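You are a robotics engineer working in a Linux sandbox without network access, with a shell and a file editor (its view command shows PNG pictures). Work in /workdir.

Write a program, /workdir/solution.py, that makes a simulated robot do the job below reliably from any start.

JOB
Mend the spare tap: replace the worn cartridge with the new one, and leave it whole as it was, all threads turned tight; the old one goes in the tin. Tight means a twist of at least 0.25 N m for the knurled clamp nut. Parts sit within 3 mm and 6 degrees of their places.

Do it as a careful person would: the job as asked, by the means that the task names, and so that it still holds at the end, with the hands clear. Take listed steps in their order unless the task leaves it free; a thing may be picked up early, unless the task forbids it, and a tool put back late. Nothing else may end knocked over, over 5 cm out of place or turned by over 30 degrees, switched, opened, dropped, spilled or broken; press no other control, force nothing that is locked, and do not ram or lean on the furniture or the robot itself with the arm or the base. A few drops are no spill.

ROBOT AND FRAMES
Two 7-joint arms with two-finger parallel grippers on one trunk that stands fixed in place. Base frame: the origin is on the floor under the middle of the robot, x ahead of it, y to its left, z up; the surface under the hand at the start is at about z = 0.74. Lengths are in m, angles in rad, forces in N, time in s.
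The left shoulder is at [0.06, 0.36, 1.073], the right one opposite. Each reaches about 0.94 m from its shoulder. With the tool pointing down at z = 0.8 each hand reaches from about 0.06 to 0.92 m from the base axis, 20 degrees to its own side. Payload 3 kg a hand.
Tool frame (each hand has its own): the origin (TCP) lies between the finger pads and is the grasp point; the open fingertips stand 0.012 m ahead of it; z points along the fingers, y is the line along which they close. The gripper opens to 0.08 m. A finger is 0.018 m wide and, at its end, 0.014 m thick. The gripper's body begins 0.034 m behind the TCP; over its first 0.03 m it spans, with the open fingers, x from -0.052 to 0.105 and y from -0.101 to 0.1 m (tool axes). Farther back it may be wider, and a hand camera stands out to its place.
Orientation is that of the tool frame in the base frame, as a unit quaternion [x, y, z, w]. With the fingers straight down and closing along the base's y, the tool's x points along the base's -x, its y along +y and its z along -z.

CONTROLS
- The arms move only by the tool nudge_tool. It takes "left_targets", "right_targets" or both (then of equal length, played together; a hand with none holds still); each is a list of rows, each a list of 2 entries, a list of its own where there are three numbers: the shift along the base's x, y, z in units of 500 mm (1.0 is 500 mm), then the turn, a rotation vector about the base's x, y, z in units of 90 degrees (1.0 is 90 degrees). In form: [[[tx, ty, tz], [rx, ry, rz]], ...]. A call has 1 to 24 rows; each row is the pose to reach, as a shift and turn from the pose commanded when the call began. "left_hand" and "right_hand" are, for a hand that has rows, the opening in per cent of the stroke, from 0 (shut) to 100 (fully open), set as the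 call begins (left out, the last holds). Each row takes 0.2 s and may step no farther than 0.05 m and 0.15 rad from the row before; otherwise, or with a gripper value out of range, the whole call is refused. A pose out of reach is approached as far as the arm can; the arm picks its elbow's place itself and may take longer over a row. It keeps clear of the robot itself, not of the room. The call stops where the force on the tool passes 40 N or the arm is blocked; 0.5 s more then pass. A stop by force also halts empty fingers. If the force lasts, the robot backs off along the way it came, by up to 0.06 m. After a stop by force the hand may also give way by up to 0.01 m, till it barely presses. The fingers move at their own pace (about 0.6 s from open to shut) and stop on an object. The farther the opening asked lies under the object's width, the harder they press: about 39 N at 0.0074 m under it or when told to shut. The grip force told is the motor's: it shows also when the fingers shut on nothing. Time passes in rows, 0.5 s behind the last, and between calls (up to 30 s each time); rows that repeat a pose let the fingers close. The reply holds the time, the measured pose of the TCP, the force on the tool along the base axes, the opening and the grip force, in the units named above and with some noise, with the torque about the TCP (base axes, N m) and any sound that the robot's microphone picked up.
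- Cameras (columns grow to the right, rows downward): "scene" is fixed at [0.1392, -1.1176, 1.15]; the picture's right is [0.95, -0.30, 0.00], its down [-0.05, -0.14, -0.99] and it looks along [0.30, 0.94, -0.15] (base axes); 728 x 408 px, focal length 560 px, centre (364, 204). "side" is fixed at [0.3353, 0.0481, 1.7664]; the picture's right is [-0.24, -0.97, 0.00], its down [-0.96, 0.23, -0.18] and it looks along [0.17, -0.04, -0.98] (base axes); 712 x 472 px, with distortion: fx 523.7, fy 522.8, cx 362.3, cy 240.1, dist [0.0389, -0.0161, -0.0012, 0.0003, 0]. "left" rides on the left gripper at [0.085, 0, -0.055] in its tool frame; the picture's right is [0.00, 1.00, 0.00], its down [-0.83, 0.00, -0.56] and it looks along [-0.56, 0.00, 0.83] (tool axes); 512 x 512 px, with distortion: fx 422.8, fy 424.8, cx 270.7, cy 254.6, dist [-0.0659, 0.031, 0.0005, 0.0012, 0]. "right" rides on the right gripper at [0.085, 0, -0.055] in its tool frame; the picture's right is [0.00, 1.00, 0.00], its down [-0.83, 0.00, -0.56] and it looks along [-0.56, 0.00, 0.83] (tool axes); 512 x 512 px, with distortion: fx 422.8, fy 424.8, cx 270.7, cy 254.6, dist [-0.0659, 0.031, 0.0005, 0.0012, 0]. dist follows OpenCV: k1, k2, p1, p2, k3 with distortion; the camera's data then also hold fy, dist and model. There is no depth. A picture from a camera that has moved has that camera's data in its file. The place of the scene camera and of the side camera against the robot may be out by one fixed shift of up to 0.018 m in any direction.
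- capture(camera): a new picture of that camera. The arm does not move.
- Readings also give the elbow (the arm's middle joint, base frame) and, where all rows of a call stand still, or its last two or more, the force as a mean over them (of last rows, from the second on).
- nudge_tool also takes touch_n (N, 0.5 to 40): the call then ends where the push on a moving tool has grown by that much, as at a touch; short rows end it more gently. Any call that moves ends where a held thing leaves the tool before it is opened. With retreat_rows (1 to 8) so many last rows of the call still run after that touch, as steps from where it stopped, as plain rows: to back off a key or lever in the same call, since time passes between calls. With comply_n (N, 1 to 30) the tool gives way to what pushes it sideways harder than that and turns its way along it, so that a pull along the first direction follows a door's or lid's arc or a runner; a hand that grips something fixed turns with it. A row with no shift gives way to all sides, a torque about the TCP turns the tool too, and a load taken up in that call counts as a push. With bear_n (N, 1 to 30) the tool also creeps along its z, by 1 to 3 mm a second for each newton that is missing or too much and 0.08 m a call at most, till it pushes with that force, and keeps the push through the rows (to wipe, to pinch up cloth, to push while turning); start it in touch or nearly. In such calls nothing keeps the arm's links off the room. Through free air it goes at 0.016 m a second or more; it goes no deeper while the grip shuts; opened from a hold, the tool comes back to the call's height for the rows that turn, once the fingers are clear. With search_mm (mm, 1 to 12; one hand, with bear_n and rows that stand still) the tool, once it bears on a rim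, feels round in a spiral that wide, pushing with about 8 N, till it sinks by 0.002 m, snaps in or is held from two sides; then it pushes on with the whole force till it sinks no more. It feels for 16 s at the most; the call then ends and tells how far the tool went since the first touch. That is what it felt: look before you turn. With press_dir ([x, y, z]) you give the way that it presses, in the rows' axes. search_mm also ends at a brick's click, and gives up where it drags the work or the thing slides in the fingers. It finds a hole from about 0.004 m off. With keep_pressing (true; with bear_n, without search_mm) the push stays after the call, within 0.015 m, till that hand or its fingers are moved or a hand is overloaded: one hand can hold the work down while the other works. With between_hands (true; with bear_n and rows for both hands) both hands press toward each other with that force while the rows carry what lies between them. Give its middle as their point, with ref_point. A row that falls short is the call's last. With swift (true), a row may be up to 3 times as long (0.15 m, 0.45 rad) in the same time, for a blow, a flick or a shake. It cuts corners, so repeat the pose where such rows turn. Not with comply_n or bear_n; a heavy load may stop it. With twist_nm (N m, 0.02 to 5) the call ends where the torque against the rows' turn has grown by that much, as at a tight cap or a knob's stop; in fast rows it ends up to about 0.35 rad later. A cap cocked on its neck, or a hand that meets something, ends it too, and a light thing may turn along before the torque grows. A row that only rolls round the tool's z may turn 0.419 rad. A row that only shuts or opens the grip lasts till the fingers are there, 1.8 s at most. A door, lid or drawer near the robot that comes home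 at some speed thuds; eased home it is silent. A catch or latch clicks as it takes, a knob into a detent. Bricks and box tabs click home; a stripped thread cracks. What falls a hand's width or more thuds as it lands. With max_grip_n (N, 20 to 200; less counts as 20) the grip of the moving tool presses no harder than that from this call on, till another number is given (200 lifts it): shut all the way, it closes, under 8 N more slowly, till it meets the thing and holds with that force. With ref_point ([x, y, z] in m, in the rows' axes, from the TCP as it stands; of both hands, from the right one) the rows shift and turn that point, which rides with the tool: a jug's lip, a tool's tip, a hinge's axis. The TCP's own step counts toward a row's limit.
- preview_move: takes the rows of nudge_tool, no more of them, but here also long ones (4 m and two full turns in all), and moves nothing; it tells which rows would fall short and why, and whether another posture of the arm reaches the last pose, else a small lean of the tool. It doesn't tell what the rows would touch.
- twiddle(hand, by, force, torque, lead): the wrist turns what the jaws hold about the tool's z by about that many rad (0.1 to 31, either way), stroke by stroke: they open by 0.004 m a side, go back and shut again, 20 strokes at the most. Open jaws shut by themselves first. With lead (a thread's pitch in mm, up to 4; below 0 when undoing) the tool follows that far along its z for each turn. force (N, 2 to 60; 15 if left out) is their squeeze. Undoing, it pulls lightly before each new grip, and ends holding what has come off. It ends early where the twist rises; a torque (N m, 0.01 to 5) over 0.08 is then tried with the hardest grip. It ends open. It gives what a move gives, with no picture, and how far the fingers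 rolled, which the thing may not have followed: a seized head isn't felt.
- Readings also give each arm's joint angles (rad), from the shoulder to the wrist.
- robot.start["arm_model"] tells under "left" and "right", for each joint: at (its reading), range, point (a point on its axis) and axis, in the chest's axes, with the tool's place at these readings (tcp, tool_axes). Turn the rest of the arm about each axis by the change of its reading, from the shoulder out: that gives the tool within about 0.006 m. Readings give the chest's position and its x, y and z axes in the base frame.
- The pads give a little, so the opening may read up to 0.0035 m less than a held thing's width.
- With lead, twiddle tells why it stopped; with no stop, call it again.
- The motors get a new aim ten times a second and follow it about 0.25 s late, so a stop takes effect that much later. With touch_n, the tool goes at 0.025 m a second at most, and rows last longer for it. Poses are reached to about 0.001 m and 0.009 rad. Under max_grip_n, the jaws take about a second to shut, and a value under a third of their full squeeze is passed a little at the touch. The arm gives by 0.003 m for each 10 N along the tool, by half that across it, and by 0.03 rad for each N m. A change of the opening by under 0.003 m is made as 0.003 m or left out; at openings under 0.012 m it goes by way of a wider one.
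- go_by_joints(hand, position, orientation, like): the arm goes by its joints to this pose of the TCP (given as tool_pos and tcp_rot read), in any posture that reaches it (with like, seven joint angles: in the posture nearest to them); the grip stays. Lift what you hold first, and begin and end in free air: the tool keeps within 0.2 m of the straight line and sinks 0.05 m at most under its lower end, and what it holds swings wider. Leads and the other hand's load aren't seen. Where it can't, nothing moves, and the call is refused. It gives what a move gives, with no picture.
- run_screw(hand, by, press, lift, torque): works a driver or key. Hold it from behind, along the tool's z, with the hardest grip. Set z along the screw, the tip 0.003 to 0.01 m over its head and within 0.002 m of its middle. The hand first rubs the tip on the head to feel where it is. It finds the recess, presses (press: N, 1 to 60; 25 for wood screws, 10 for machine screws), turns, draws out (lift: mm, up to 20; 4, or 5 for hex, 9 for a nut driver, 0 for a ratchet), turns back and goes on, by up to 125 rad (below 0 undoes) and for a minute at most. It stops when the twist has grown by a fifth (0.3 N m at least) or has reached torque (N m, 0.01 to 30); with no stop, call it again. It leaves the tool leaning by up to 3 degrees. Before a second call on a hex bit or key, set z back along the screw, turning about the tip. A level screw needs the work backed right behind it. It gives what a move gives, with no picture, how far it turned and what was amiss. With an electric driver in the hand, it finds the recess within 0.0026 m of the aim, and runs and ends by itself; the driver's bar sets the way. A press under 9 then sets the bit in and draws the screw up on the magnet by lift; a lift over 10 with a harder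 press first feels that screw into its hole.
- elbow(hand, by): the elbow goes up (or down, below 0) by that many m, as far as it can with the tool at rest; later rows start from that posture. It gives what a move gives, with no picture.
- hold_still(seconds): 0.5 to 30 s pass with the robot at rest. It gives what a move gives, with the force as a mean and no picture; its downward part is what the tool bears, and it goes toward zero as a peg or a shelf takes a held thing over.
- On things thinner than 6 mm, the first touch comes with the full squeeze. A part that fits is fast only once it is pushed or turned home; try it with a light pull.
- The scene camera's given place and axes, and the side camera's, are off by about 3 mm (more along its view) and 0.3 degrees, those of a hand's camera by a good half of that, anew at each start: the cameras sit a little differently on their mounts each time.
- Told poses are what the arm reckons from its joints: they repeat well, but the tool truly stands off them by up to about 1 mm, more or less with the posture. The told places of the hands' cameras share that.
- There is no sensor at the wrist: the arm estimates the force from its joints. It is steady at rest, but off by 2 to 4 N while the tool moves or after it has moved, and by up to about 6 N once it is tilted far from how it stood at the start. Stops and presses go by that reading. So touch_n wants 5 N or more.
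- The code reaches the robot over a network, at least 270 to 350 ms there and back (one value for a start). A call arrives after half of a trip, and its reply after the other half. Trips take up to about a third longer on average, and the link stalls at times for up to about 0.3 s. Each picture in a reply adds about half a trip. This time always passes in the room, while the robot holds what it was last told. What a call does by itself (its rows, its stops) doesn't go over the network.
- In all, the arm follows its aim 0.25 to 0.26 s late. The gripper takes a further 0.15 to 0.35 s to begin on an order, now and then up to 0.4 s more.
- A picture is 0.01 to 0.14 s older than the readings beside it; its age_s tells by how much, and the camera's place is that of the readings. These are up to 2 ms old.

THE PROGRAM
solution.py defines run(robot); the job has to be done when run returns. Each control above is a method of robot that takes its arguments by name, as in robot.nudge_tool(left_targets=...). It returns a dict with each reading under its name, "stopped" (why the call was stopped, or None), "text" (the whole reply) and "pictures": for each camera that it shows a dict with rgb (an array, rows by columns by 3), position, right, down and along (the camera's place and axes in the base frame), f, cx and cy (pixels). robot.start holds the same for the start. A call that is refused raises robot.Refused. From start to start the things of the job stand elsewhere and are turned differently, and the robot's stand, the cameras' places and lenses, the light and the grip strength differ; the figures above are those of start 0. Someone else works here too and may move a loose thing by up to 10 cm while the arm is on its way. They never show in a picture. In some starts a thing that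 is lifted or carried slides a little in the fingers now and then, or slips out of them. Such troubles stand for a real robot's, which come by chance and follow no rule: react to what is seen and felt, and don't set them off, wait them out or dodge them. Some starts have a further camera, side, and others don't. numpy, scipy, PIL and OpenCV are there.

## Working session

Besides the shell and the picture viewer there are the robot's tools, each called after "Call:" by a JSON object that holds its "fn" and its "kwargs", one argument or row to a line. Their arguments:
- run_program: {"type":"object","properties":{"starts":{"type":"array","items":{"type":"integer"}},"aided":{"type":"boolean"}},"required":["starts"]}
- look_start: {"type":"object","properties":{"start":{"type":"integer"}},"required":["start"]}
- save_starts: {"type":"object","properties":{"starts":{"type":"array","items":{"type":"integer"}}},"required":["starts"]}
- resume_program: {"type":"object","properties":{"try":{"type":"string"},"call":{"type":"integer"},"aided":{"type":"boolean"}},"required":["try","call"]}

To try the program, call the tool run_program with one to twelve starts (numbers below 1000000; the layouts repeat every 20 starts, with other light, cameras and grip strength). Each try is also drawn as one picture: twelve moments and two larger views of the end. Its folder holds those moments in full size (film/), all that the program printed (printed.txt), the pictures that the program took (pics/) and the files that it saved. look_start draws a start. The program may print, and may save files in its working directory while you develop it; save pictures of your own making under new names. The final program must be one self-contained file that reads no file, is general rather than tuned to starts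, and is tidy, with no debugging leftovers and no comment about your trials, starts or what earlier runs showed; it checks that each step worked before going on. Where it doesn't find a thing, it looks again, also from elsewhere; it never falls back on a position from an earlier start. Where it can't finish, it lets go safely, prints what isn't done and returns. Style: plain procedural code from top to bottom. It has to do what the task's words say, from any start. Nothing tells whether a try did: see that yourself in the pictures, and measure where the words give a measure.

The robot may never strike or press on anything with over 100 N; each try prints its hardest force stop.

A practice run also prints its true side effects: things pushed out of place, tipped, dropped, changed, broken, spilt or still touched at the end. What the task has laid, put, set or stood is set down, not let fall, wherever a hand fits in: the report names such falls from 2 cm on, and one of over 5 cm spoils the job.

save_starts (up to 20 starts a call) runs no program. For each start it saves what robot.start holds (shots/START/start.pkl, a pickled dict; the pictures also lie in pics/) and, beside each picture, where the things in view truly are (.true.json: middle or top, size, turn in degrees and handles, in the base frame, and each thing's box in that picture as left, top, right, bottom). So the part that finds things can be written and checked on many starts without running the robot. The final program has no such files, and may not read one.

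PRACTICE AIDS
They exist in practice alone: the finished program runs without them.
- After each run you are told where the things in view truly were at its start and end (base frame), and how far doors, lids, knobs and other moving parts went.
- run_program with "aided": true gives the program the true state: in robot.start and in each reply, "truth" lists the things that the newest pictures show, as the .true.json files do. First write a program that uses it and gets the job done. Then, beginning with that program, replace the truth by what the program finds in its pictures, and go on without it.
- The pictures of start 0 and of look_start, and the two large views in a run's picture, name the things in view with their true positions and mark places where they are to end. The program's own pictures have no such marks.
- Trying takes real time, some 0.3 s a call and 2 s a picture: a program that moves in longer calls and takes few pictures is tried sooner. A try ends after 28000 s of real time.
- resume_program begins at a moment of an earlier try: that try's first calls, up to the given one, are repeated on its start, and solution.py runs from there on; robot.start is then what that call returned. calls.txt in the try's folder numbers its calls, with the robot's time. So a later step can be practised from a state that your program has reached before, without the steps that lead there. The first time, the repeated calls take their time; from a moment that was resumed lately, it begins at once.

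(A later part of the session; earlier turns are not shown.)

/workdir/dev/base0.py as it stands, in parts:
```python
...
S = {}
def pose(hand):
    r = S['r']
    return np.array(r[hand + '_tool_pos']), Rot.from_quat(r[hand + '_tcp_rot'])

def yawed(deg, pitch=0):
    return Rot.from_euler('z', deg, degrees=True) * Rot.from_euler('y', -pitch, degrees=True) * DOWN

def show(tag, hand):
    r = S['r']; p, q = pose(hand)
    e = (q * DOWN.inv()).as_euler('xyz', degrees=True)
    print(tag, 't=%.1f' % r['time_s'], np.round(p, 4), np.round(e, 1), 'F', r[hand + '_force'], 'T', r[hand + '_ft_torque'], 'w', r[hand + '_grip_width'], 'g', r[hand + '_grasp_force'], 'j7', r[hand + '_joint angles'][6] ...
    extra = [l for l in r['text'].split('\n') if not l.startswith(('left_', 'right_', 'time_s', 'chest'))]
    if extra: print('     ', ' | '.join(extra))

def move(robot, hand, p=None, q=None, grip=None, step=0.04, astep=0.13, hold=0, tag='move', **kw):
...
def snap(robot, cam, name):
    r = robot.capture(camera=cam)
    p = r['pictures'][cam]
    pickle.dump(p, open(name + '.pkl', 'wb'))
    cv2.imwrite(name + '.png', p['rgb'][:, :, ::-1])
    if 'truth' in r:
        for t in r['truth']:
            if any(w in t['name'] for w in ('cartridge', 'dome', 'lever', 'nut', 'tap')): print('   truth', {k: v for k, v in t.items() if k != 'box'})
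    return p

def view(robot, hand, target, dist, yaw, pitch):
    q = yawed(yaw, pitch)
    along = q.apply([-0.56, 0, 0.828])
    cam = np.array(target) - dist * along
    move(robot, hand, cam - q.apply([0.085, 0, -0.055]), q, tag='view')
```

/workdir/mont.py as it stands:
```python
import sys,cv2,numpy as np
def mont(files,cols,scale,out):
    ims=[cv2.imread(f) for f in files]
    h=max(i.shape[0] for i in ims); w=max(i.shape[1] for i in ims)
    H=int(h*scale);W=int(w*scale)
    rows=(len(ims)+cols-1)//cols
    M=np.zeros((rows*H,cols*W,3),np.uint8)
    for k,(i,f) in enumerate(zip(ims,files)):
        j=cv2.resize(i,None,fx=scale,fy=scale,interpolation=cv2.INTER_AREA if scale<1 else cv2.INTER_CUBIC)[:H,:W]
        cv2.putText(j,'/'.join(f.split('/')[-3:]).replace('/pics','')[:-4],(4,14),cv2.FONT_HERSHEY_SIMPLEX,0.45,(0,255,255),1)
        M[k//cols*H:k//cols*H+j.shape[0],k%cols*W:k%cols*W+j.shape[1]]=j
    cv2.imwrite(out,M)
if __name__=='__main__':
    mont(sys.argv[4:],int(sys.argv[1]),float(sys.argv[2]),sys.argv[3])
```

View /tmp/m1.png

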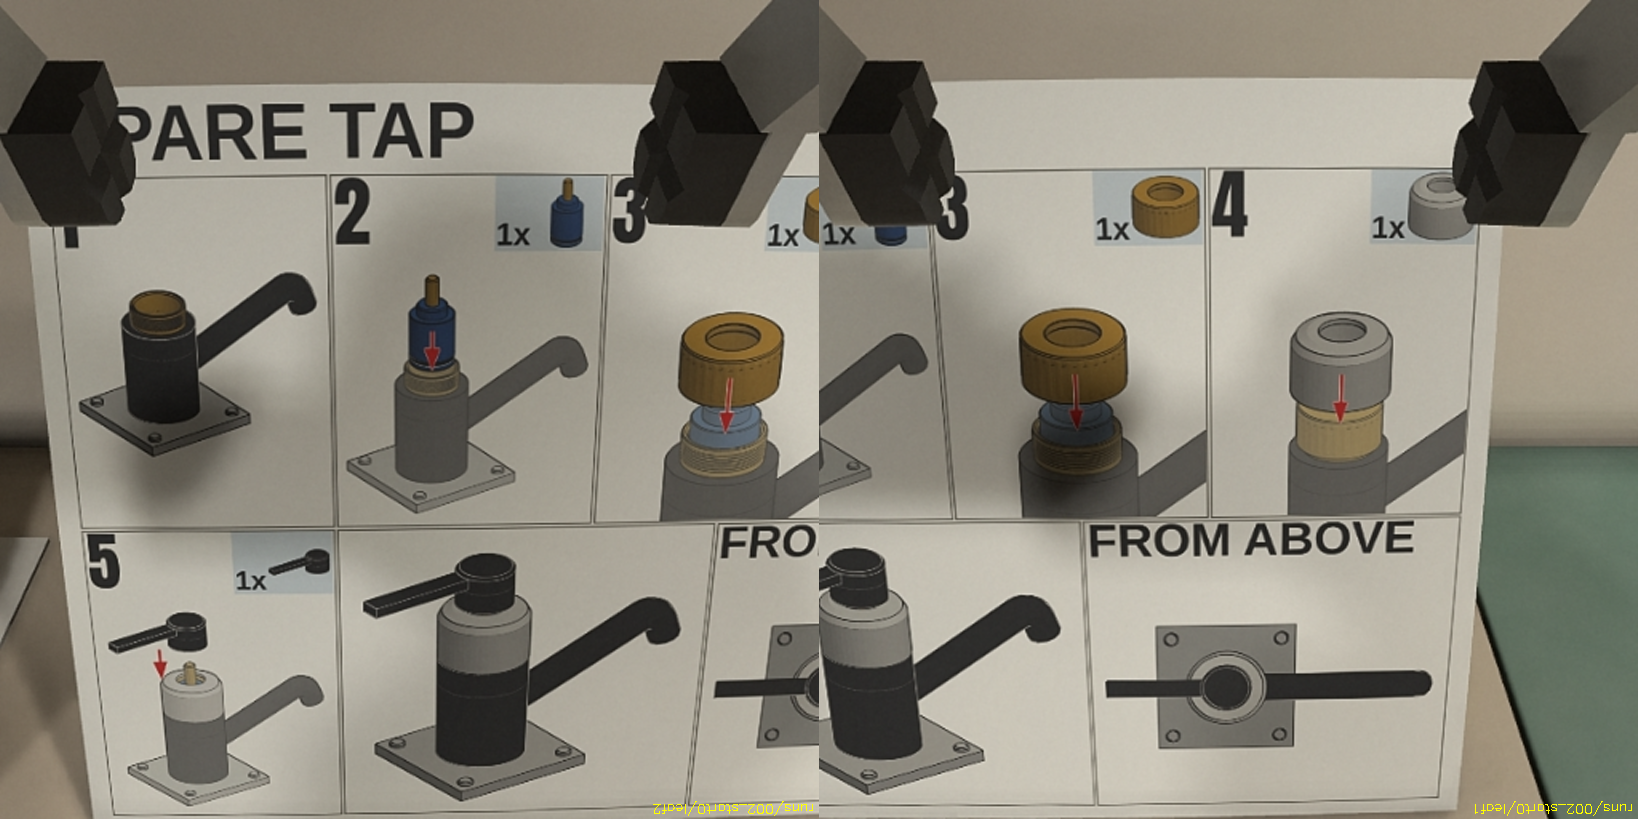

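View /tmp/m2.png

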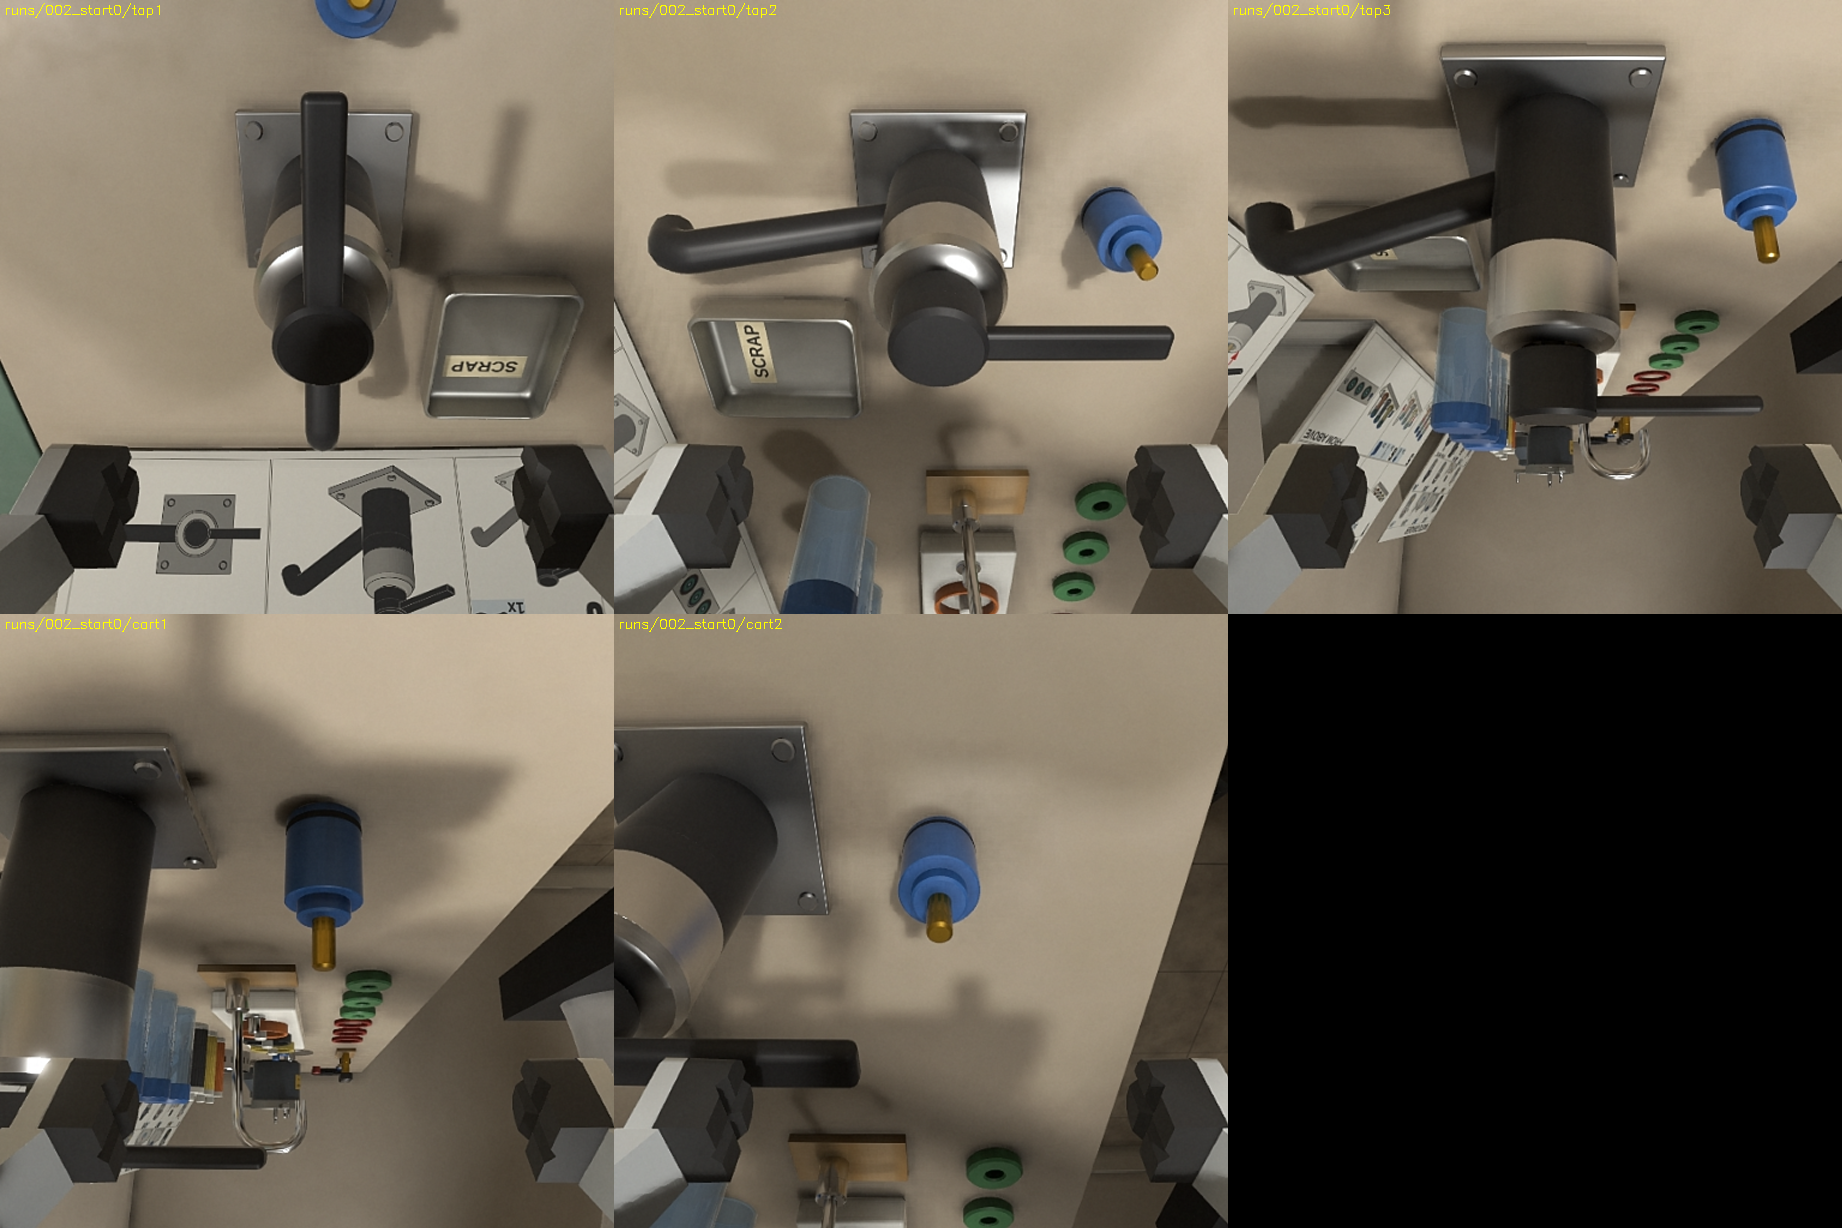

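```bash
cd /workdir; python3 - <<'E'
s=open('dev/base0.py').read()
s=s.replace("if not l.startswith(('left_', 'right_', 'time_s', 'chest'))]","if not l.startswith(('left_', 'right_', 'time_s', 'chest')) and 'joints allow' not in l]")
s=s.replace("""print('   truth', {k: v for k, v in t.items() if k != 'box'})""","""print('   truth', t['name'], t['centre'], 'yaw', t['yaw'], 'tilt', t['tilt'], t['foot_top_z'])""")
open('dev/base0.py','w').write(s)
E
cat dev/base0.py > solution.py; cat >> solution.py <<'E'

def run(robot):
    S['r'] = robot.start
    h = 'right'
    T = np.array([0.533, -0.05, 0])
    Z = np.array([0, 0, 1.0])
    move(robot, h, T + 0.95 * Z, yawed(0))
    move(robot, h, T + 0.878 * Z, yawed(0), grip=70, step=0.02, hold=2)
    snap(robot, h, 'a0')
    move(robot, h, grip=0, hold=4, tag='shut')
    snap(robot, h, 'a1')
    for i in range(8):
        move(robot, h, T + (0.878 + 0.003 * (i + 1)) * Z, yawed(0), step=0.0015, hold=2, tag='pull')
    snap(robot, h, 'a2')
    move(robot, h, T + 0.98 * Z, yawed(0))
    snap(robot, h, 'a3')
    # underside of lever by the left camera
    move(robot, h, [0.5, -0.05, 1.05], Rot.from_euler('x', 60, degrees=True) * yawed(0))
    p, q = pose(h)
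    view(robot, 'left', p, 0.22, -90, 25)
    snap(robot, 'left', 'a4')
    move(robot, 'left', [0.5, 0.28, 1.15], yawed(0))
    move(robot, h, [0.45, -0.17, 0.95], yawed(0))
    move(robot, h, [0.45, -0.17, 0.765], yawed(0))
    move(robot, h, [0.45, -0.17, 0.750], yawed(0), step=0.002, touch_n=6, tag='set')
    move(robot, h, grip=70, hold=3, tag='open')
    move(robot, h, [0.45, -0.17, 0.95], yawed(0))
    snap(robot, h, 'a5')
    view(robot, h, [0.533, -0.05, 0.86], 0.15, 0, 0); snap(robot, h, 'a6')
    move(robot, h, T + 0.92 * Z, yawed(0), grip=100)
    move(robot, h, T + 0.846 * Z, yawed(0), step=0.02, hold=2)
    move(robot, h, grip=0, hold=4, tag='shut')
    snap(robot, h, 'a7')
    for i in range(5):
        move(robot, h, T + (0.846 + 0.002 * (i + 1)) * Z, yawed(0), step=0.001, hold=2, tag='pull')
    snap(robot, h, 'a8')
E
```

```text
(no output)
```

Call:
{"fn": "run_program", "kwargs": {
  "starts": [0],
  "aided": true
}}

```text
start 0: the program ran to its end; ended at 62 s after 38 calls; force stops 0; side effects: st cover is still touched; picture: runs/003_start0/film.png
truly, at the start (base frame, m): new cartridge middle [0.429, -0.037, 0.776], turned -151.0 degrees; dome cover middle [0.533, -0.05, 0.842], turned -90.0 degrees; spare tap lever middle [0.5, -0.05, 0.876], turned -90.0 degrees; scrap tray top [0.642, 0.069, 0.744], turned -91.0 degrees; swivel spout middle [0.48, 0.232, 0.825], turned -90.0 degrees; filter housing middle [0.623, 0.24, 0.798], turned -90.0 degrees; filter housing middle [0.623, 0.33, 0.798], turned -90.0 degrees; spout holder middle [0.498, 0.232, 0.751], turned -90.0 degrees; filter housing middle [0.623, 0.42, 0.798], turned -90.0 degrees; brown pizza box lid flap middle [0.685, -0.381, 0.741], turned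 to 0.0 degrees (shut 90.0, open 0.0); leaflet middle [0.851, -0.04, 0.873], turned -89.0 degrees; centring ring middle [0.383, 0.244, 0.746], turned -90.0 degrees; tin middle [0.642, 0.069, 0.753], turned -91.0 degrees; centring ring middle [0.383, 0.322, 0.746], turned -90.0 degrees
truly, at the end (base frame, m): new cartridge middle [0.429, -0.037, 0.776], turned -151.0 degrees; knurled clamp nut middle [0.533, -0.05, 0.839], turned -90.0 degrees; dome cover middle [0.533, -0.049, 0.852], turned -90.0 degrees; spare tap lever middle [0.417, -0.169, 0.753], turned -91.0 degrees; worn cartridge middle [0.533, -0.05, 0.841], turned -90.0 degrees; scrap tray top [0.642, 0.069, 0.744], turned -91.0 degrees; tin middle [0.642, 0.069, 0.753], turned -91.0 degrees; swivel spout middle [0.48, 0.232, 0.825], turned -90.0 degrees; spout holder middle [0.498, 0.232, 0.751], turned -90.0 degrees; filter housing middle [0.623, 0.24, 0.798], turned -90.0 degrees; leaflet middle [0.851, -0.04, 0.873], turned -89.0 degrees; centring ring middle [0.383, 0.244, 0.746], turned -90.0 degrees; filter housing middle [0.623, 0.33, 0.798], turned -90.0 degrees; brown pizza box lid flap middle [0.685, -0.381, 0.741], turned to 0.0 degrees (shut 90.0, open 0.0); filter housing middle [0.623, 0.42, 0.798], turned -90.0 degrees; centring ring middle [0.383, 0.322, 0.746], turned -90.0 degrees
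truly, parts that move: brown pizza box lid flap turns from 90 (shut) to 0 (open) degrees: 0 at the start, 0 to 0 on the way, 0 at the end; brown pizza box left lid wing turns from 90 (shut) to 0 (open) degrees: 0 at the start, 0 to 0 on the way, 0 at the end; brown pizza box lid turns from 90 (shut) to 0 (open) degrees: 0 at the start, 0 to 0 on the way, 0 at the end
17, -0.169, 0.753] yaw -91.0 tilt 0 [0.74, 0.766]
   truth worn cartridge [0.533, -0.05, 0.841] yaw -90.0 tilt 0 [0.805, 0.877]
view t=45.5 [ 0.5348 -0.0494  0.9289] [-0.2  0.2 -0.1] F [0.6, 0.1, -1.7] T [-0.12, -0.05, 0.14] w 0.0558 g 0.0 j7 0.707 stop: None
   truth new cartridge [0.429, -0.037, 0.776] yaw -151.0 tilt 0 [0.74, 0.812]
   truth knurled clamp nut [0.533, -0.05, 0.839] yaw -90.0 tilt 0 [0.827, 0.852]
   truth dome cover [0.533, -0.05, 0.842] yaw -90.0 tilt 0 [0.823, 0.86]
   truth spare tap lever [0.417, -0.169, 0.753] yaw -91.0 tilt 0 [0.74, 0.766]
   truth worn cartridge [0.533, -0.05, 0.841] yaw -90.0 tilt 0 [0.805, 0.877]
move t=47.5 [ 0.5327 -0.0501  0.9203] [ 0.   0.  -0.1] F [-0.1, -0.4, -1.7] T [0.12, -0.19, 0.27] w 0.0798 g 0.1 j7 0.714 stop: None
move t=49.5 [ 0.5331 -0.0501  0.8457] [ 0.   0.  -0.1] F [1.8, -1.9, -0.4] T [0.1, 0.36, 0.13] w 0.0798 g 0.1 j7 0.789 stop: None
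shut t=51.7 [ 0.5331 -0.0503  0.8459] [ 0.   0.  -0.1] F [1.8, -1.5, -0.6] T [0.06, 0.34, 0.13] w 0.0565 g 39.7 j7 0.789 stop: None
   truth new cartridge [0.429, -0.037, 0.776] yaw -151.0 tilt 0 [0.74, 0.812]
   truth knurled clamp nut [0.533, -0.05, 0.839] yaw -90.0 tilt 0 [0.827, 0.852]
   truth dome cover [0.533, -0.05, 0.842] yaw -90.0 tilt 0 [0.823, 0.86]
   truth spare tap lever [0.417, -0.169, 0.753] yaw -91.0 tilt 0 [0.74, 0.766]
   truth worn cartridge [0.533, -0.05, 0.841] yaw -90.0 tilt 0 [0.805, 0.877]
pull t=54.0 [ 0.5331 -0.0503  0.8459] [ 0.   0.  -0.1] F [2.4, -1.0, -3.6] T [0.07, 0.34, 0.14] w 0.0565 g 38.7 j7 0.789 stop: None
pull t=56.2 [ 0.5332 -0.0496  0.8521] [ 0.1 -0.2  0.3] F [2.0, -0.7, -0.9] T [0.14, 0.15, -0.08] w 0.0565 g 38.9 j7 0.777 stop: None
      heard: pop
pull t=57.6 [ 0.5331 -0.0501  0.8529] [ 0.1 -0.2 -0.2] F [2.2, -1.4, -2.1] T [0.09, 0.35, -0.02] w 0.0565 g 38.9 j7 0.784 stop: None
pull t=59.1 [ 0.5332 -0.0502  0.8536] [0.2 0.3 0.3] F [3.1, -2.0, -0.5] T [0.17, 0.24, 0.02] w 0.0565 g 38.8 j7 0.764 stop: None
pull t=61.0 [ 0.5331 -0.0495  0.8559] [-0.3 -0.  -0.2] F [1.3, 1.4, -2.2] T [-0.06, 0.09, -0.01] w 0.0565 g 39.1 j7 0.785 stop: None
   truth new cartridge [0.429, -0.037, 0.776] yaw -151.0 tilt 0 [0.74, 0.812]
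   truth knurled clamp nut [0.533, -0.05, 0.839] yaw -90.0 tilt 0 [0.827, 0.852]
   truth dome cover [0.533, -0.049, 0.852] yaw -90.0 tilt 0 [0.833, 0.87]
   truth spare tap lever [0.417, -0.169, 0.753] yaw -91.0 tilt 0 [0.74, 0.766]
   truth worn cartridge [0.533, -0.05, 0.841] yaw -90.0 tilt 0 [0.805, 0.877]
```

```bash
cd /workdir; d=runs/003_start0; grep -v -E "truth (new|dome|knur|worn)" $d/printed.txt | cut -c1-200 | head -32;  python3 mont.py 3 1.0 /tmp/m2.png $d/a1.png $d/a3.png $d/a4.png $d/a5.png $d/a6.png $d/a8.png
```

```text
move t=2.3 [ 0.5322 -0.0503  0.9496] [-0.1 -0.  -0.2] F [0.6, -1.8, -2.4] T [0.16, -0.1, 0.09] w 0.08 g 0.0 j7 0.634 stop: None
move t=4.3 [ 0.5336 -0.0502  0.8783] [ 0.   0.  -0.1] F [0.6, -1.3, 0.1] T [0.22, 0.0, 0.11] w 0.056 g 0.0 j7 0.667 stop: None
   truth spare tap lever [0.5, -0.05, 0.876] yaw -90.0 tilt 0 [0.863, 0.889]
shut t=6.9 [ 0.5335 -0.0502  0.8781] [0.  0.  0.5] F [-0.1, -0.6, 0.1] T [0.07, -0.15, 0.04] w 0.0357 g 39.0 j7 0.658 stop: None
      heard: pop
   truth spare tap lever [0.5, -0.05, 0.876] yaw -90.0 tilt 0 [0.863, 0.889]
pull t=9.0 [ 0.5331 -0.05    0.8811] [ 0.  -0.1  0. ] F [3.5, -1.8, -1.7] T [0.1, 0.12, 0.11] w 0.0357 g 39.0 j7 0.667 stop: None
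pull t=10.6 [ 0.5332 -0.0501  0.884 ] [0. 0. 0.] F [1.8, -1.1, -2.3] T [0.15, 0.26, 0.0] w 0.0357 g 39.2 j7 0.665 stop: None
pull t=12.4 [ 0.5331 -0.0501  0.8862] [ 0.  -0.1 -0.1] F [3.8, -0.7, -2.7] T [0.04, 0.18, 0.06] w 0.0357 g 39.0 j7 0.665 stop: None
pull t=14.2 [ 0.5329 -0.0494  0.8905] [ 0.1  0.5 -0.1] F [1.0, -0.5, -1.4] T [0.14, 0.28, 0.02] w 0.0357 g 39.0 j7 0.654 stop: None
pull t=15.8 [ 0.5327 -0.0501  0.8933] [ 0.  -0.1 -0.1] F [1.2, -2.4, -3.7] T [0.25, 0.13, -0.02] w 0.0357 g 39.0 j7 0.661 stop: None
pull t=17.4 [ 0.5328 -0.0503  0.8956] [ 0.  -0.1 -0.1] F [0.0, -1.0, -3.3] T [0.08, 0.04, 0.03] w 0.0357 g 38.9 j7 0.66 stop: None
pull t=19.2 [ 0.533  -0.0499  0.8998] [ 0.  -0.1 -0.1] F [0.4, -0.2, -3.6] T [0.11, 0.18, -0.07] w 0.0357 g 38.4 j7 0.658 stop: None
pull t=20.8 [ 0.5331 -0.0497  0.9015] [-0.  -0.1  0.3] F [-0.9, -0.7, -3.4] T [0.07, 0.05, -0.08] w 0.0357 g 38.5 j7 0.649 stop: None
   truth spare tap lever [0.499, -0.049, 0.899] yaw -90.0 tilt 0 [0.886, 0.912]
move t=22.4 [ 0.533  -0.05    0.9802] [ 0.1  0.2 -0.1] F [1.3, -2.0, -1.9] T [0.07, 0.16, -0.14] w 0.0357 g 38.7 j7 0.613 stop: None
   truth spare tap lever [0.499, -0.049, 0.978] yaw -91.0 tilt 0 [0.965, 0.991]
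move t=25.5 [ 0.5003 -0.0496  1.0503] [59.8 -0.1  0.1] F [0.8, 1.0, -2.7] T [0.36, -0.23, -0.26] w 0.0357 g 39.0 j7 -0.579 stop: None
view t=29.0 [0.4995 0.0382 1.1493] [  0.3 -25.1 -90.3] F [-0.1, 0.8, -0.5] T [-0.31, 0.01, -0.08] w 0.08 g 0.1 j7 -1.264 stop: None
   truth spare tap lever [0.467, -0.047, 1.049] yaw -91.0 tilt 60 [1.027, 1.072]
move t=32.9 [0.4999 0.2806 1.1504] [-0.5  0.   0.2] F [-1.1, 0.0, 1.0] T [-0.15, -0.2, -0.05] w 0.08 g 0.0 j7 0.15 stop: None
move t=35.5 [ 0.4495 -0.1707  0.9497] [ 0.3 -0.3 -0.2] F [0.6, 0.1, -1.8] T [-0.06, 0.3, 0.08] w 0.0357 g 39.1 j7 0.377 stop: None
move t=37.3 [ 0.4495 -0.1695  0.766 ] [ 0.1 -0.   0.5] F [0.8, -1.1, -1.1] T [0.11, 0.22, 0.12] w 0.0357 g 39.0 j7 0.742 stop: None
set t=39.6 [ 0.4504 -0.1693  0.7554] [-0.3  0.1 -0. ] F [1.4, -0.6, -0.6] T [0.08, 0.25, 0.05] w 0.0357 g 39.2 j7 0.766 stop: stopped in row 8 (right hand): the force on the tool changed by as much as
      stopped in row 8 (right hand): the force on the tool changed by as much as was asked; the commanded pose now lies on the row's line, as far along as the tool got
open t=41.6 [ 0.4505 -0.1692  0.7554] [-0.3  0.1 -0. ] F [1.6, -0.5, -0.6] T [0.06, 0.24, 0.06] w 0.0558 g 0.1 j7 0.766 stop: None
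move t=43.4 [ 0.4494 -0.171   0.9495] [0.1 0.1 0. ] F [-0.6, 1.0, -0.3] T [-0.05, 0.0, -0.07] w 0.0558 g 0.0 j7 0.37 stop: None
   truth spare tap lever [0.417, -0.169, 0.753] yaw -91.0 tilt 0 [0.74, 0.766]
view t=45.5 [ 0.5348 -0.0494  0.9289] [-0.2  0.2 -0.1] F [0.6, 0.1, -1.7] T [-0.12, -0.05, 0.14] w 0.0558 g 0.0 j7 0.707 stop: None
   truth spare tap lever [0.417, -0.169, 0.753] yaw -91.0 tilt 0 [0.74, 0.766]
move t=47.5 [ 0.5327 -0.0501  0.9203] [ 0.   0.  -0.1] F [-0.1, -0.4, -1.7] T [0.12, -0.19, 0.27] w 0.0798 g 0.1 j7 0.714 stop: None
move t=49.5 [ 0.5331 -0.0501  0.8457] [ 0.   0.  -0.1] F [1.8, -1.9, -0.4] T [0.1, 0.36, 0.13] w 0.0798 g 0.1 j7 0.789 stop: None
```

View /tmp/m2.png

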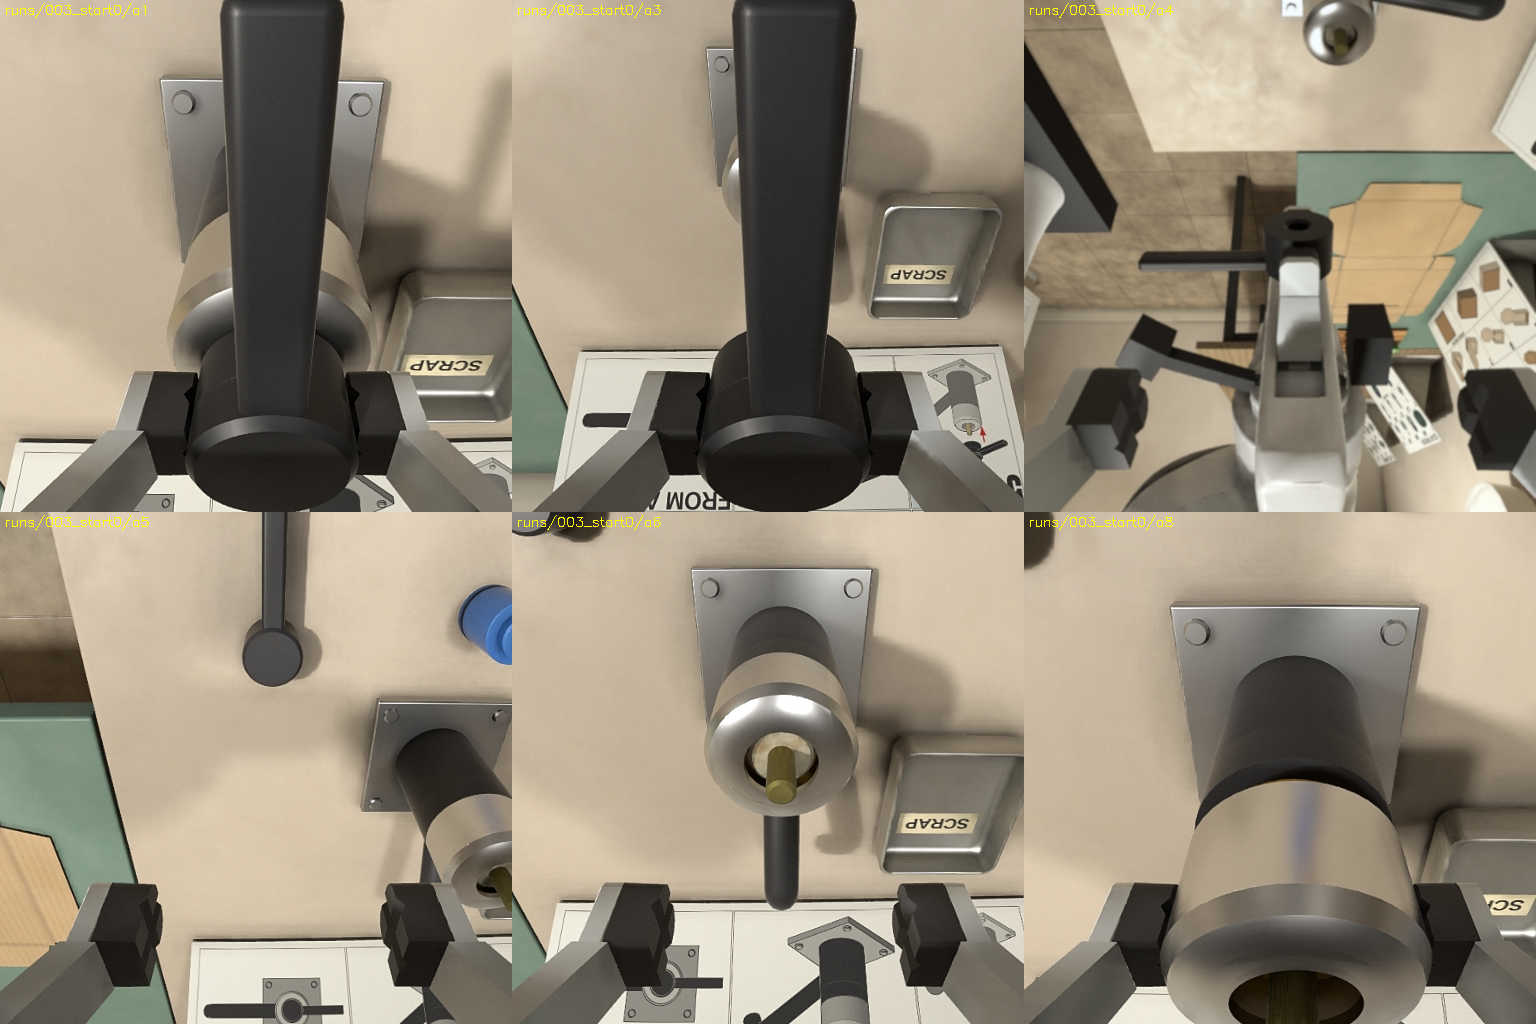

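```bash
cd /workdir; cat dev/base0.py > solution.py; cat >> solution.py <<'E'

def run(robot):
    S['r'] = robot.start
    h = 'right'
    T = np.array([0.533, -0.05, 0])
    Z = np.array([0, 0, 1.0])
    move(robot, h, T + 0.95 * Z, yawed(0), step=0.02)
    move(robot, h, [0.56, -0.18, 0.95], yawed(0))
    move(robot, h, [0.56, -0.18, 0.775], yawed(0))
    move(robot, h, [0.56, -0.18, 0.758], yawed(0), step=0.002, touch_n=6, tag='set')
    move(robot, h, grip=100, hold=3, tag='open')
    move(robot, h, [0.56, -0.18, 0.95], yawed(0))
    view(robot, h, [0.533, -0.05, 0.85], 0.15, 0, 0); snap(robot, h, 'b0')
    move(robot, h, T + 0.92 * Z, yawed(0), grip=85)
    move(robot, h, T + 0.847 * Z, yawed(0), step=0.02, hold=2)
    snap(robot, h, 'b1')
    for i in range(4):
        S['r'] = robot.twiddle(hand=h, by=-20, force=40, torque=1.0, lead=-1.5)
        show('twiddle', h)
        print({k: v for k, v in S['r'].items() if not k.startswith(('left', 'right', 'chest', 'text', 'truth', 'pictures'))})
        snap(robot, h, 'b2_%d' % i)
        if S['r'][h + '_grasp_force'] > 5: break
E
```

```text
(no output)
```

Call:
{"fn": "resume_program", "kwargs": {
  "try": "003_start0",
  "call": 38,
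  "aided": true
}}

```text
start 0: the program ran to its end; ended at 199 s after 17 calls; force stops 2, the hardest at 40 N; side effects: st nut is still touched; picture: runs/004_start0/film.png
truly, at the start (base frame, m): new cartridge middle [0.429, -0.037, 0.776], turned -151.0 degrees; dome cover middle [0.533, -0.05, 0.842], turned -90.0 degrees; spare tap lever middle [0.5, -0.05, 0.876], turned -90.0 degrees; scrap tray top [0.642, 0.069, 0.744], turned -91.0 degrees; swivel spout middle [0.48, 0.232, 0.825], turned -90.0 degrees; filter housing middle [0.623, 0.24, 0.798], turned -90.0 degrees; filter housing middle [0.623, 0.33, 0.798], turned -90.0 degrees; spout holder middle [0.498, 0.232, 0.751], turned -90.0 degrees; filter housing middle [0.623, 0.42, 0.798], turned -90.0 degrees; brown pizza box lid flap middle [0.685, -0.381, 0.741], turned to 0.0 degrees (shut 90.0, open 0.0); leaflet middle [0.851, -0.04, 0.873], turned -89.0 degrees; centring ring middle [0.383, 0.244, 0.746], turned -90.0 degrees; tin middle [0.642, 0.069, 0.753], turned -91.0 degrees; centring ring middle [0.383, 0.322, 0.746], turned -90.0 degrees
truly, at the end (base frame, m): new cartridge middle [0.429, -0.037, 0.776], turned -151.0 degrees; knurled clamp nut middle [0.533, -0.05, 0.844], turned -8.0 degrees; dome cover middle [0.56, -0.179, 0.759], turned -90.0 degrees; spare tap lever middle [0.417, -0.169, 0.753], turned -91.0 degrees; worn cartridge middle [0.533, -0.05, 0.841], turned -90.0 degrees; scrap tray top [0.642, 0.069, 0.744], turned -91.0 degrees; tin middle [0.642, 0.069, 0.753], turned -91.0 degrees; swivel spout middle [0.48, 0.232, 0.825], turned -90.0 degrees; spout holder middle [0.498, 0.232, 0.751], turned -90.0 degrees; filter housing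 middle [0.623, 0.24, 0.798], turned -90.0 degrees; leaflet middle [0.851, -0.04, 0.873], turned -89.0 degrees; centring ring middle [0.383, 0.244, 0.746], turned -90.0 degrees; filter housing middle [0.623, 0.33, 0.798], turned -90.0 degrees; brown pizza box lid flap middle [0.685, -0.381, 0.741], turned to 0.0 degrees (shut 90.0, open 0.0); filter housing middle [0.623, 0.42, 0.798], turned -90.0 degrees; centring ring middle [0.383, 0.322, 0.746], turned -90.0 degrees
truly, parts that move: brown pizza box lid flap turns from 90 (shut) to 0 (open) degrees: 0 at the start, 0 to 0 on the way, 0 at the end; brown pizza box left lid wing turns from 90 (shut) to 0 (open) degrees: 0 at the start, 0 to 0 on the way, 0 at the end; brown pizza box lid turns from 90 (shut) to 0 (open) degrees: 0 at the start, 0 to 0 on the way, 0 at the end; brown pizza box right lid wing turns from 90 (shut) to 0 (open) degrees: 0 at the start, 0 to 0 on the way, 0 at the end
3] yaw 170.0 tilt 0 [0.831, 0.856]
   truth dome cover [0.56, -0.179, 0.759] yaw -90.0 tilt 0 [0.74, 0.777]
   truth spare tap lever [0.417, -0.169, 0.753] yaw -91.0 tilt 0 [0.74, 0.766]
   truth worn cartridge [0.533, -0.05, 0.841] yaw -90.0 tilt 0 [0.805, 0.877]
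twiddle t=167.5 [ 0.5329 -0.0508  0.8524] [  0.7  -0.4 -99.2] F [2.0, 1.1, -0.2] T [-0.15, 0.35, 0.14] w 0.074 g 1.4 j7 -3.423 stop: the force on the tool passed its limit at 40 N (the readings are from after the stop); the commanded pose is now the measured one
      stops so far: 1, the hardest at 40 N | stopped: the force on the tool passed its limit at 40 N (the readings are from after the stop); the commanded pose is now the measured one | fingers rolled: -3.142 | strokes: 2
{'stopped': 'the force on the tool passed its limit at 40 N (the readings are from after the stop); the commanded pose is now the measured one', 'time_s': 167.5, 'stops so far': '1, the hardest at 40 N', 'fingers rolled': -3.142, 'strokes': 2}
   truth new cartridge [0.429, -0.037, 0.776] yaw -151.0 tilt 0 [0.74, 0.812]
   truth knurled clamp nut [0.533, -0.05, 0.844] yaw -10.0 tilt 0 [0.831, 0.856]
   truth dome cover [0.56, -0.179, 0.759] yaw -90.0 tilt 0 [0.74, 0.777]
   truth spare tap lever [0.417, -0.169, 0.753] yaw -91.0 tilt 0 [0.74, 0.766]
   truth worn cartridge [0.533, -0.05, 0.841] yaw -90.0 tilt 0 [0.805, 0.877]
twiddle t=198.5 [ 0.5334 -0.0508  0.8566] [ -0.    1.1 105.9] F [1.3, 0.4, -0.2] T [-0.07, 0.05, -0.03] w 0.049 g 38.7 j7 -1.0 stop: the force on the tool passed its limit at 40 N (the readings are from after the stop); the commanded pose is now the measured one
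      stops so far: 2, the hardest at 40 N | stopped: the force on the tool passed its limit at 40 N (the readings are from after the stop); the commanded pose is now the measured one | fingers rolled: -3.176 | strokes: 3
{'stopped': 'the force on the tool passed its limit at 40 N (the readings are from after the stop); the commanded pose is now the measured one', 'time_s': 198.5, 'stops so far': '2, the hardest at 40 N', 'fingers rolled': -3.176, 'strokes': 3}
   truth new cartridge [0.429, -0.037, 0.776] yaw -151.0 tilt 0 [0.74, 0.812]
   truth knurled clamp nut [0.533, -0.05, 0.844] yaw -8.0 tilt 0 [0.831, 0.856]
   truth dome cover [0.56, -0.179, 0.759] yaw -90.0 tilt 0 [0.74, 0.777]
   truth spare tap lever [0.417, -0.169, 0.753] yaw -91.0 tilt 0 [0.74, 0.766]
   truth worn cartridge [0.533, -0.05, 0.841] yaw -90.0 tilt 0 [0.805, 0.877]
```

```bash
cd /workdir; d=runs/004_start0; grep -v -E "truth (new|dome|spare|worn)" $d/printed.txt | cut -c1-400 | head -22; cat $d/calls.txt;  python3 mont.py 3 1.0 /tmp/m2.png $d/b0.png $d/b1.png $d/b2_*.png
```

```text
move t=63.2 [ 0.5331 -0.0503  0.9505] [ 0.2 -0.2 -0.2] F [0.1, -0.6, -3.2] T [0.13, 0.07, -0.04] w 0.0565 g 38.9 j7 0.682 stop: None
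move t=64.8 [ 0.5595 -0.18    0.9494] [ 0.1  0.2 -0.1] F [0.6, -0.1, -1.4] T [0.0, 0.42, 0.13] w 0.0565 g 39.1 j7 0.391 stop: None
move t=66.6 [ 0.5608 -0.1797  0.7756] [-0.1  0.   0.5] F [0.5, -0.7, -2.0] T [0.13, 0.08, -0.01] w 0.0565 g 38.9 j7 0.583 stop: None
set t=69.1 [ 0.5596 -0.1796  0.7628] [0.  0.  0.5] F [1.4, -0.3, -1.4] T [0.22, 0.02, -0.1] w 0.0565 g 38.6 j7 0.593 stop: stopped in row 8 (right hand): the force on the tool changed by as much as was asked; the commanded pose now lies on the row's line, as far along as the tool got
      stopped in row 8 (right hand): the force on the tool changed by as much as was asked; the commanded pose now lies on the row's line, as far along as the tool got
open t=71.1 [ 0.5596 -0.1797  0.7629] [-0.1 -0.  -0.1] F [1.1, -0.7, -2.0] T [0.18, -0.01, -0.05] w 0.08 g 0.0 j7 0.6 stop: None
move t=73.0 [ 0.5594 -0.1799  0.9498] [ 0.  -0.1 -0.1] F [0.4, -0.4, -0.7] T [0.03, 0.09, -0.05] w 0.08 g 0.0 j7 0.4 stop: None
view t=74.6 [ 0.5343 -0.0503  0.9197] [-0.2  0.   0.3] F [2.2, -1.4, -1.5] T [0.05, 0.29, 0.02] w 0.08 g 0.0 j7 0.705 stop: None
   truth knurled clamp nut [0.533, -0.05, 0.839] yaw -90.0 tilt 0 [0.827, 0.852]
move t=76.6 [ 0.5329 -0.0504  0.9192] [ 0.3 -0.1 -0. ] F [1.5, -1.4, -0.7] T [0.28, 0.28, 0.06] w 0.068 g 0.1 j7 0.703 stop: None
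move t=78.6 [ 0.5336 -0.0498  0.8472] [0.2 0.  0. ] F [2.1, -1.4, -0.9] T [-0.01, 0.34, 0.14] w 0.068 g 0.0 j7 0.773 stop: None
   truth knurled clamp nut [0.533, -0.05, 0.839] yaw -90.0 tilt 0 [0.827, 0.852]
twiddle t=147.0 [ 0.5331 -0.0496  0.8517] [  0.9  -0.7 -99.2] F [-0.8, -1.1, -1.4] T [0.18, -0.03, 0.05] w 0.074 g 0.0 j7 -3.409 stop: None
      fingers rolled: -17.104 | strokes: 6
{'stopped': None, 'time_s': 147.0, 'fingers rolled': -17.104, 'strokes': 6}
   truth knurled clamp nut [0.533, -0.05, 0.843] yaw 170.0 tilt 0 [0.831, 0.856]
twiddle t=167.5 [ 0.5329 -0.0508  0.8524] [  0.7  -0.4 -99.2] F [2.0, 1.1, -0.2] T [-0.15, 0.35, 0.14] w 0.074 g 1.4 j7 -3.423 stop: the force on the tool passed its limit at 40 N (the readings are from after the stop); the commanded pose is now the measured one
      stops so far: 1, the hardest at 40 N | stopped: the force on the tool passed its limit at 40 N (the readings are from after the stop); the commanded pose is now the measured one | fingers rolled: -3.142 | strokes: 2
{'stopped': 'the force on the tool passed its limit at 40 N (the readings are from after the stop); the commanded pose is now the measured one', 'time_s': 167.5, 'stops so far': '1, the hardest at 40 N', 'fingers rolled': -3.142, 'strokes': 2}
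   truth knurled clamp nut [0.533, -0.05, 0.844] yaw -10.0 tilt 0 [0.831, 0.856]
twiddle t=198.5 [ 0.5334 -0.0508  0.8566] [ -0.    1.1 105.9] F [1.3, 0.4, -0.2] T [-0.07, 0.05, -0.03] w 0.049 g 38.7 j7 -1.0 stop: the force on the tool passed its limit at 40 N (the readings are from after the stop); the commanded pose is now the measured one
      stops so far: 2, the hardest at 40 N | stopped: the force on the tool passed its limit at 40 N (the readings are from after the stop); the commanded pose is now the measured one | fingers rolled: -3.176 | strokes: 3
1 2.3 s nudge_tool
2 4.3 s nudge_tool
3 4.6 s capture
4 6.9 s nudge_tool
5 7.2 s capture
6 9.0 s nudge_tool
7 10.6 s nudge_tool
8 12.4 s nudge_tool
9 14.2 s nudge_tool
10 15.8 s nudge_tool
11 17.4 s nudge_tool
12 19.2 s nudge_tool
13 20.8 s nudge_tool
14 21.1 s capture
15 22.4 s nudge_tool
16 22.8 s capture
17 25.5 s nudge_tool
18 29.0 s nudge_tool
19 29.3 s capture
20 32.9 s nudge_tool
21 35.5 s nudge_tool
22 37.3 s nudge_tool
23 39.6 s nudge_tool
24 41.6 s nudge_tool
25 43.4 s nudge_tool
26 43.7 s capture
27 45.5 s nudge_tool
28 45.8 s capture
29 47.5 s nudge_tool
30 49.5 s nudge_tool
31 51.7 s nudge_tool
32 52.0 s capture
33 54.0 s nudge_tool
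34 56.2 s nudge_tool
35 57.6 s nudge_tool
36 59.1 s nudge_tool
37 61.0 s nudge_tool
38 61.2 s capture
39 63.2 s nudge_tool
40 64.8 s nudge_tool
41 66.6 s nudge_tool
42 69.1 s nudge_tool
43 71.1 s nudge_tool
44 73.0 s nudge_tool
45 74.6 s nudge_tool
46 74.9 s capture
47 76.6 s nudge_tool
48 78.6 s nudge_tool
49 78.9 s capture
50 147.0 s twiddle
51 147.2 s capture
52 167.5 s twiddle
53 167.8 s capture
54 198.5 s twiddle
55 198.8 s capture
```

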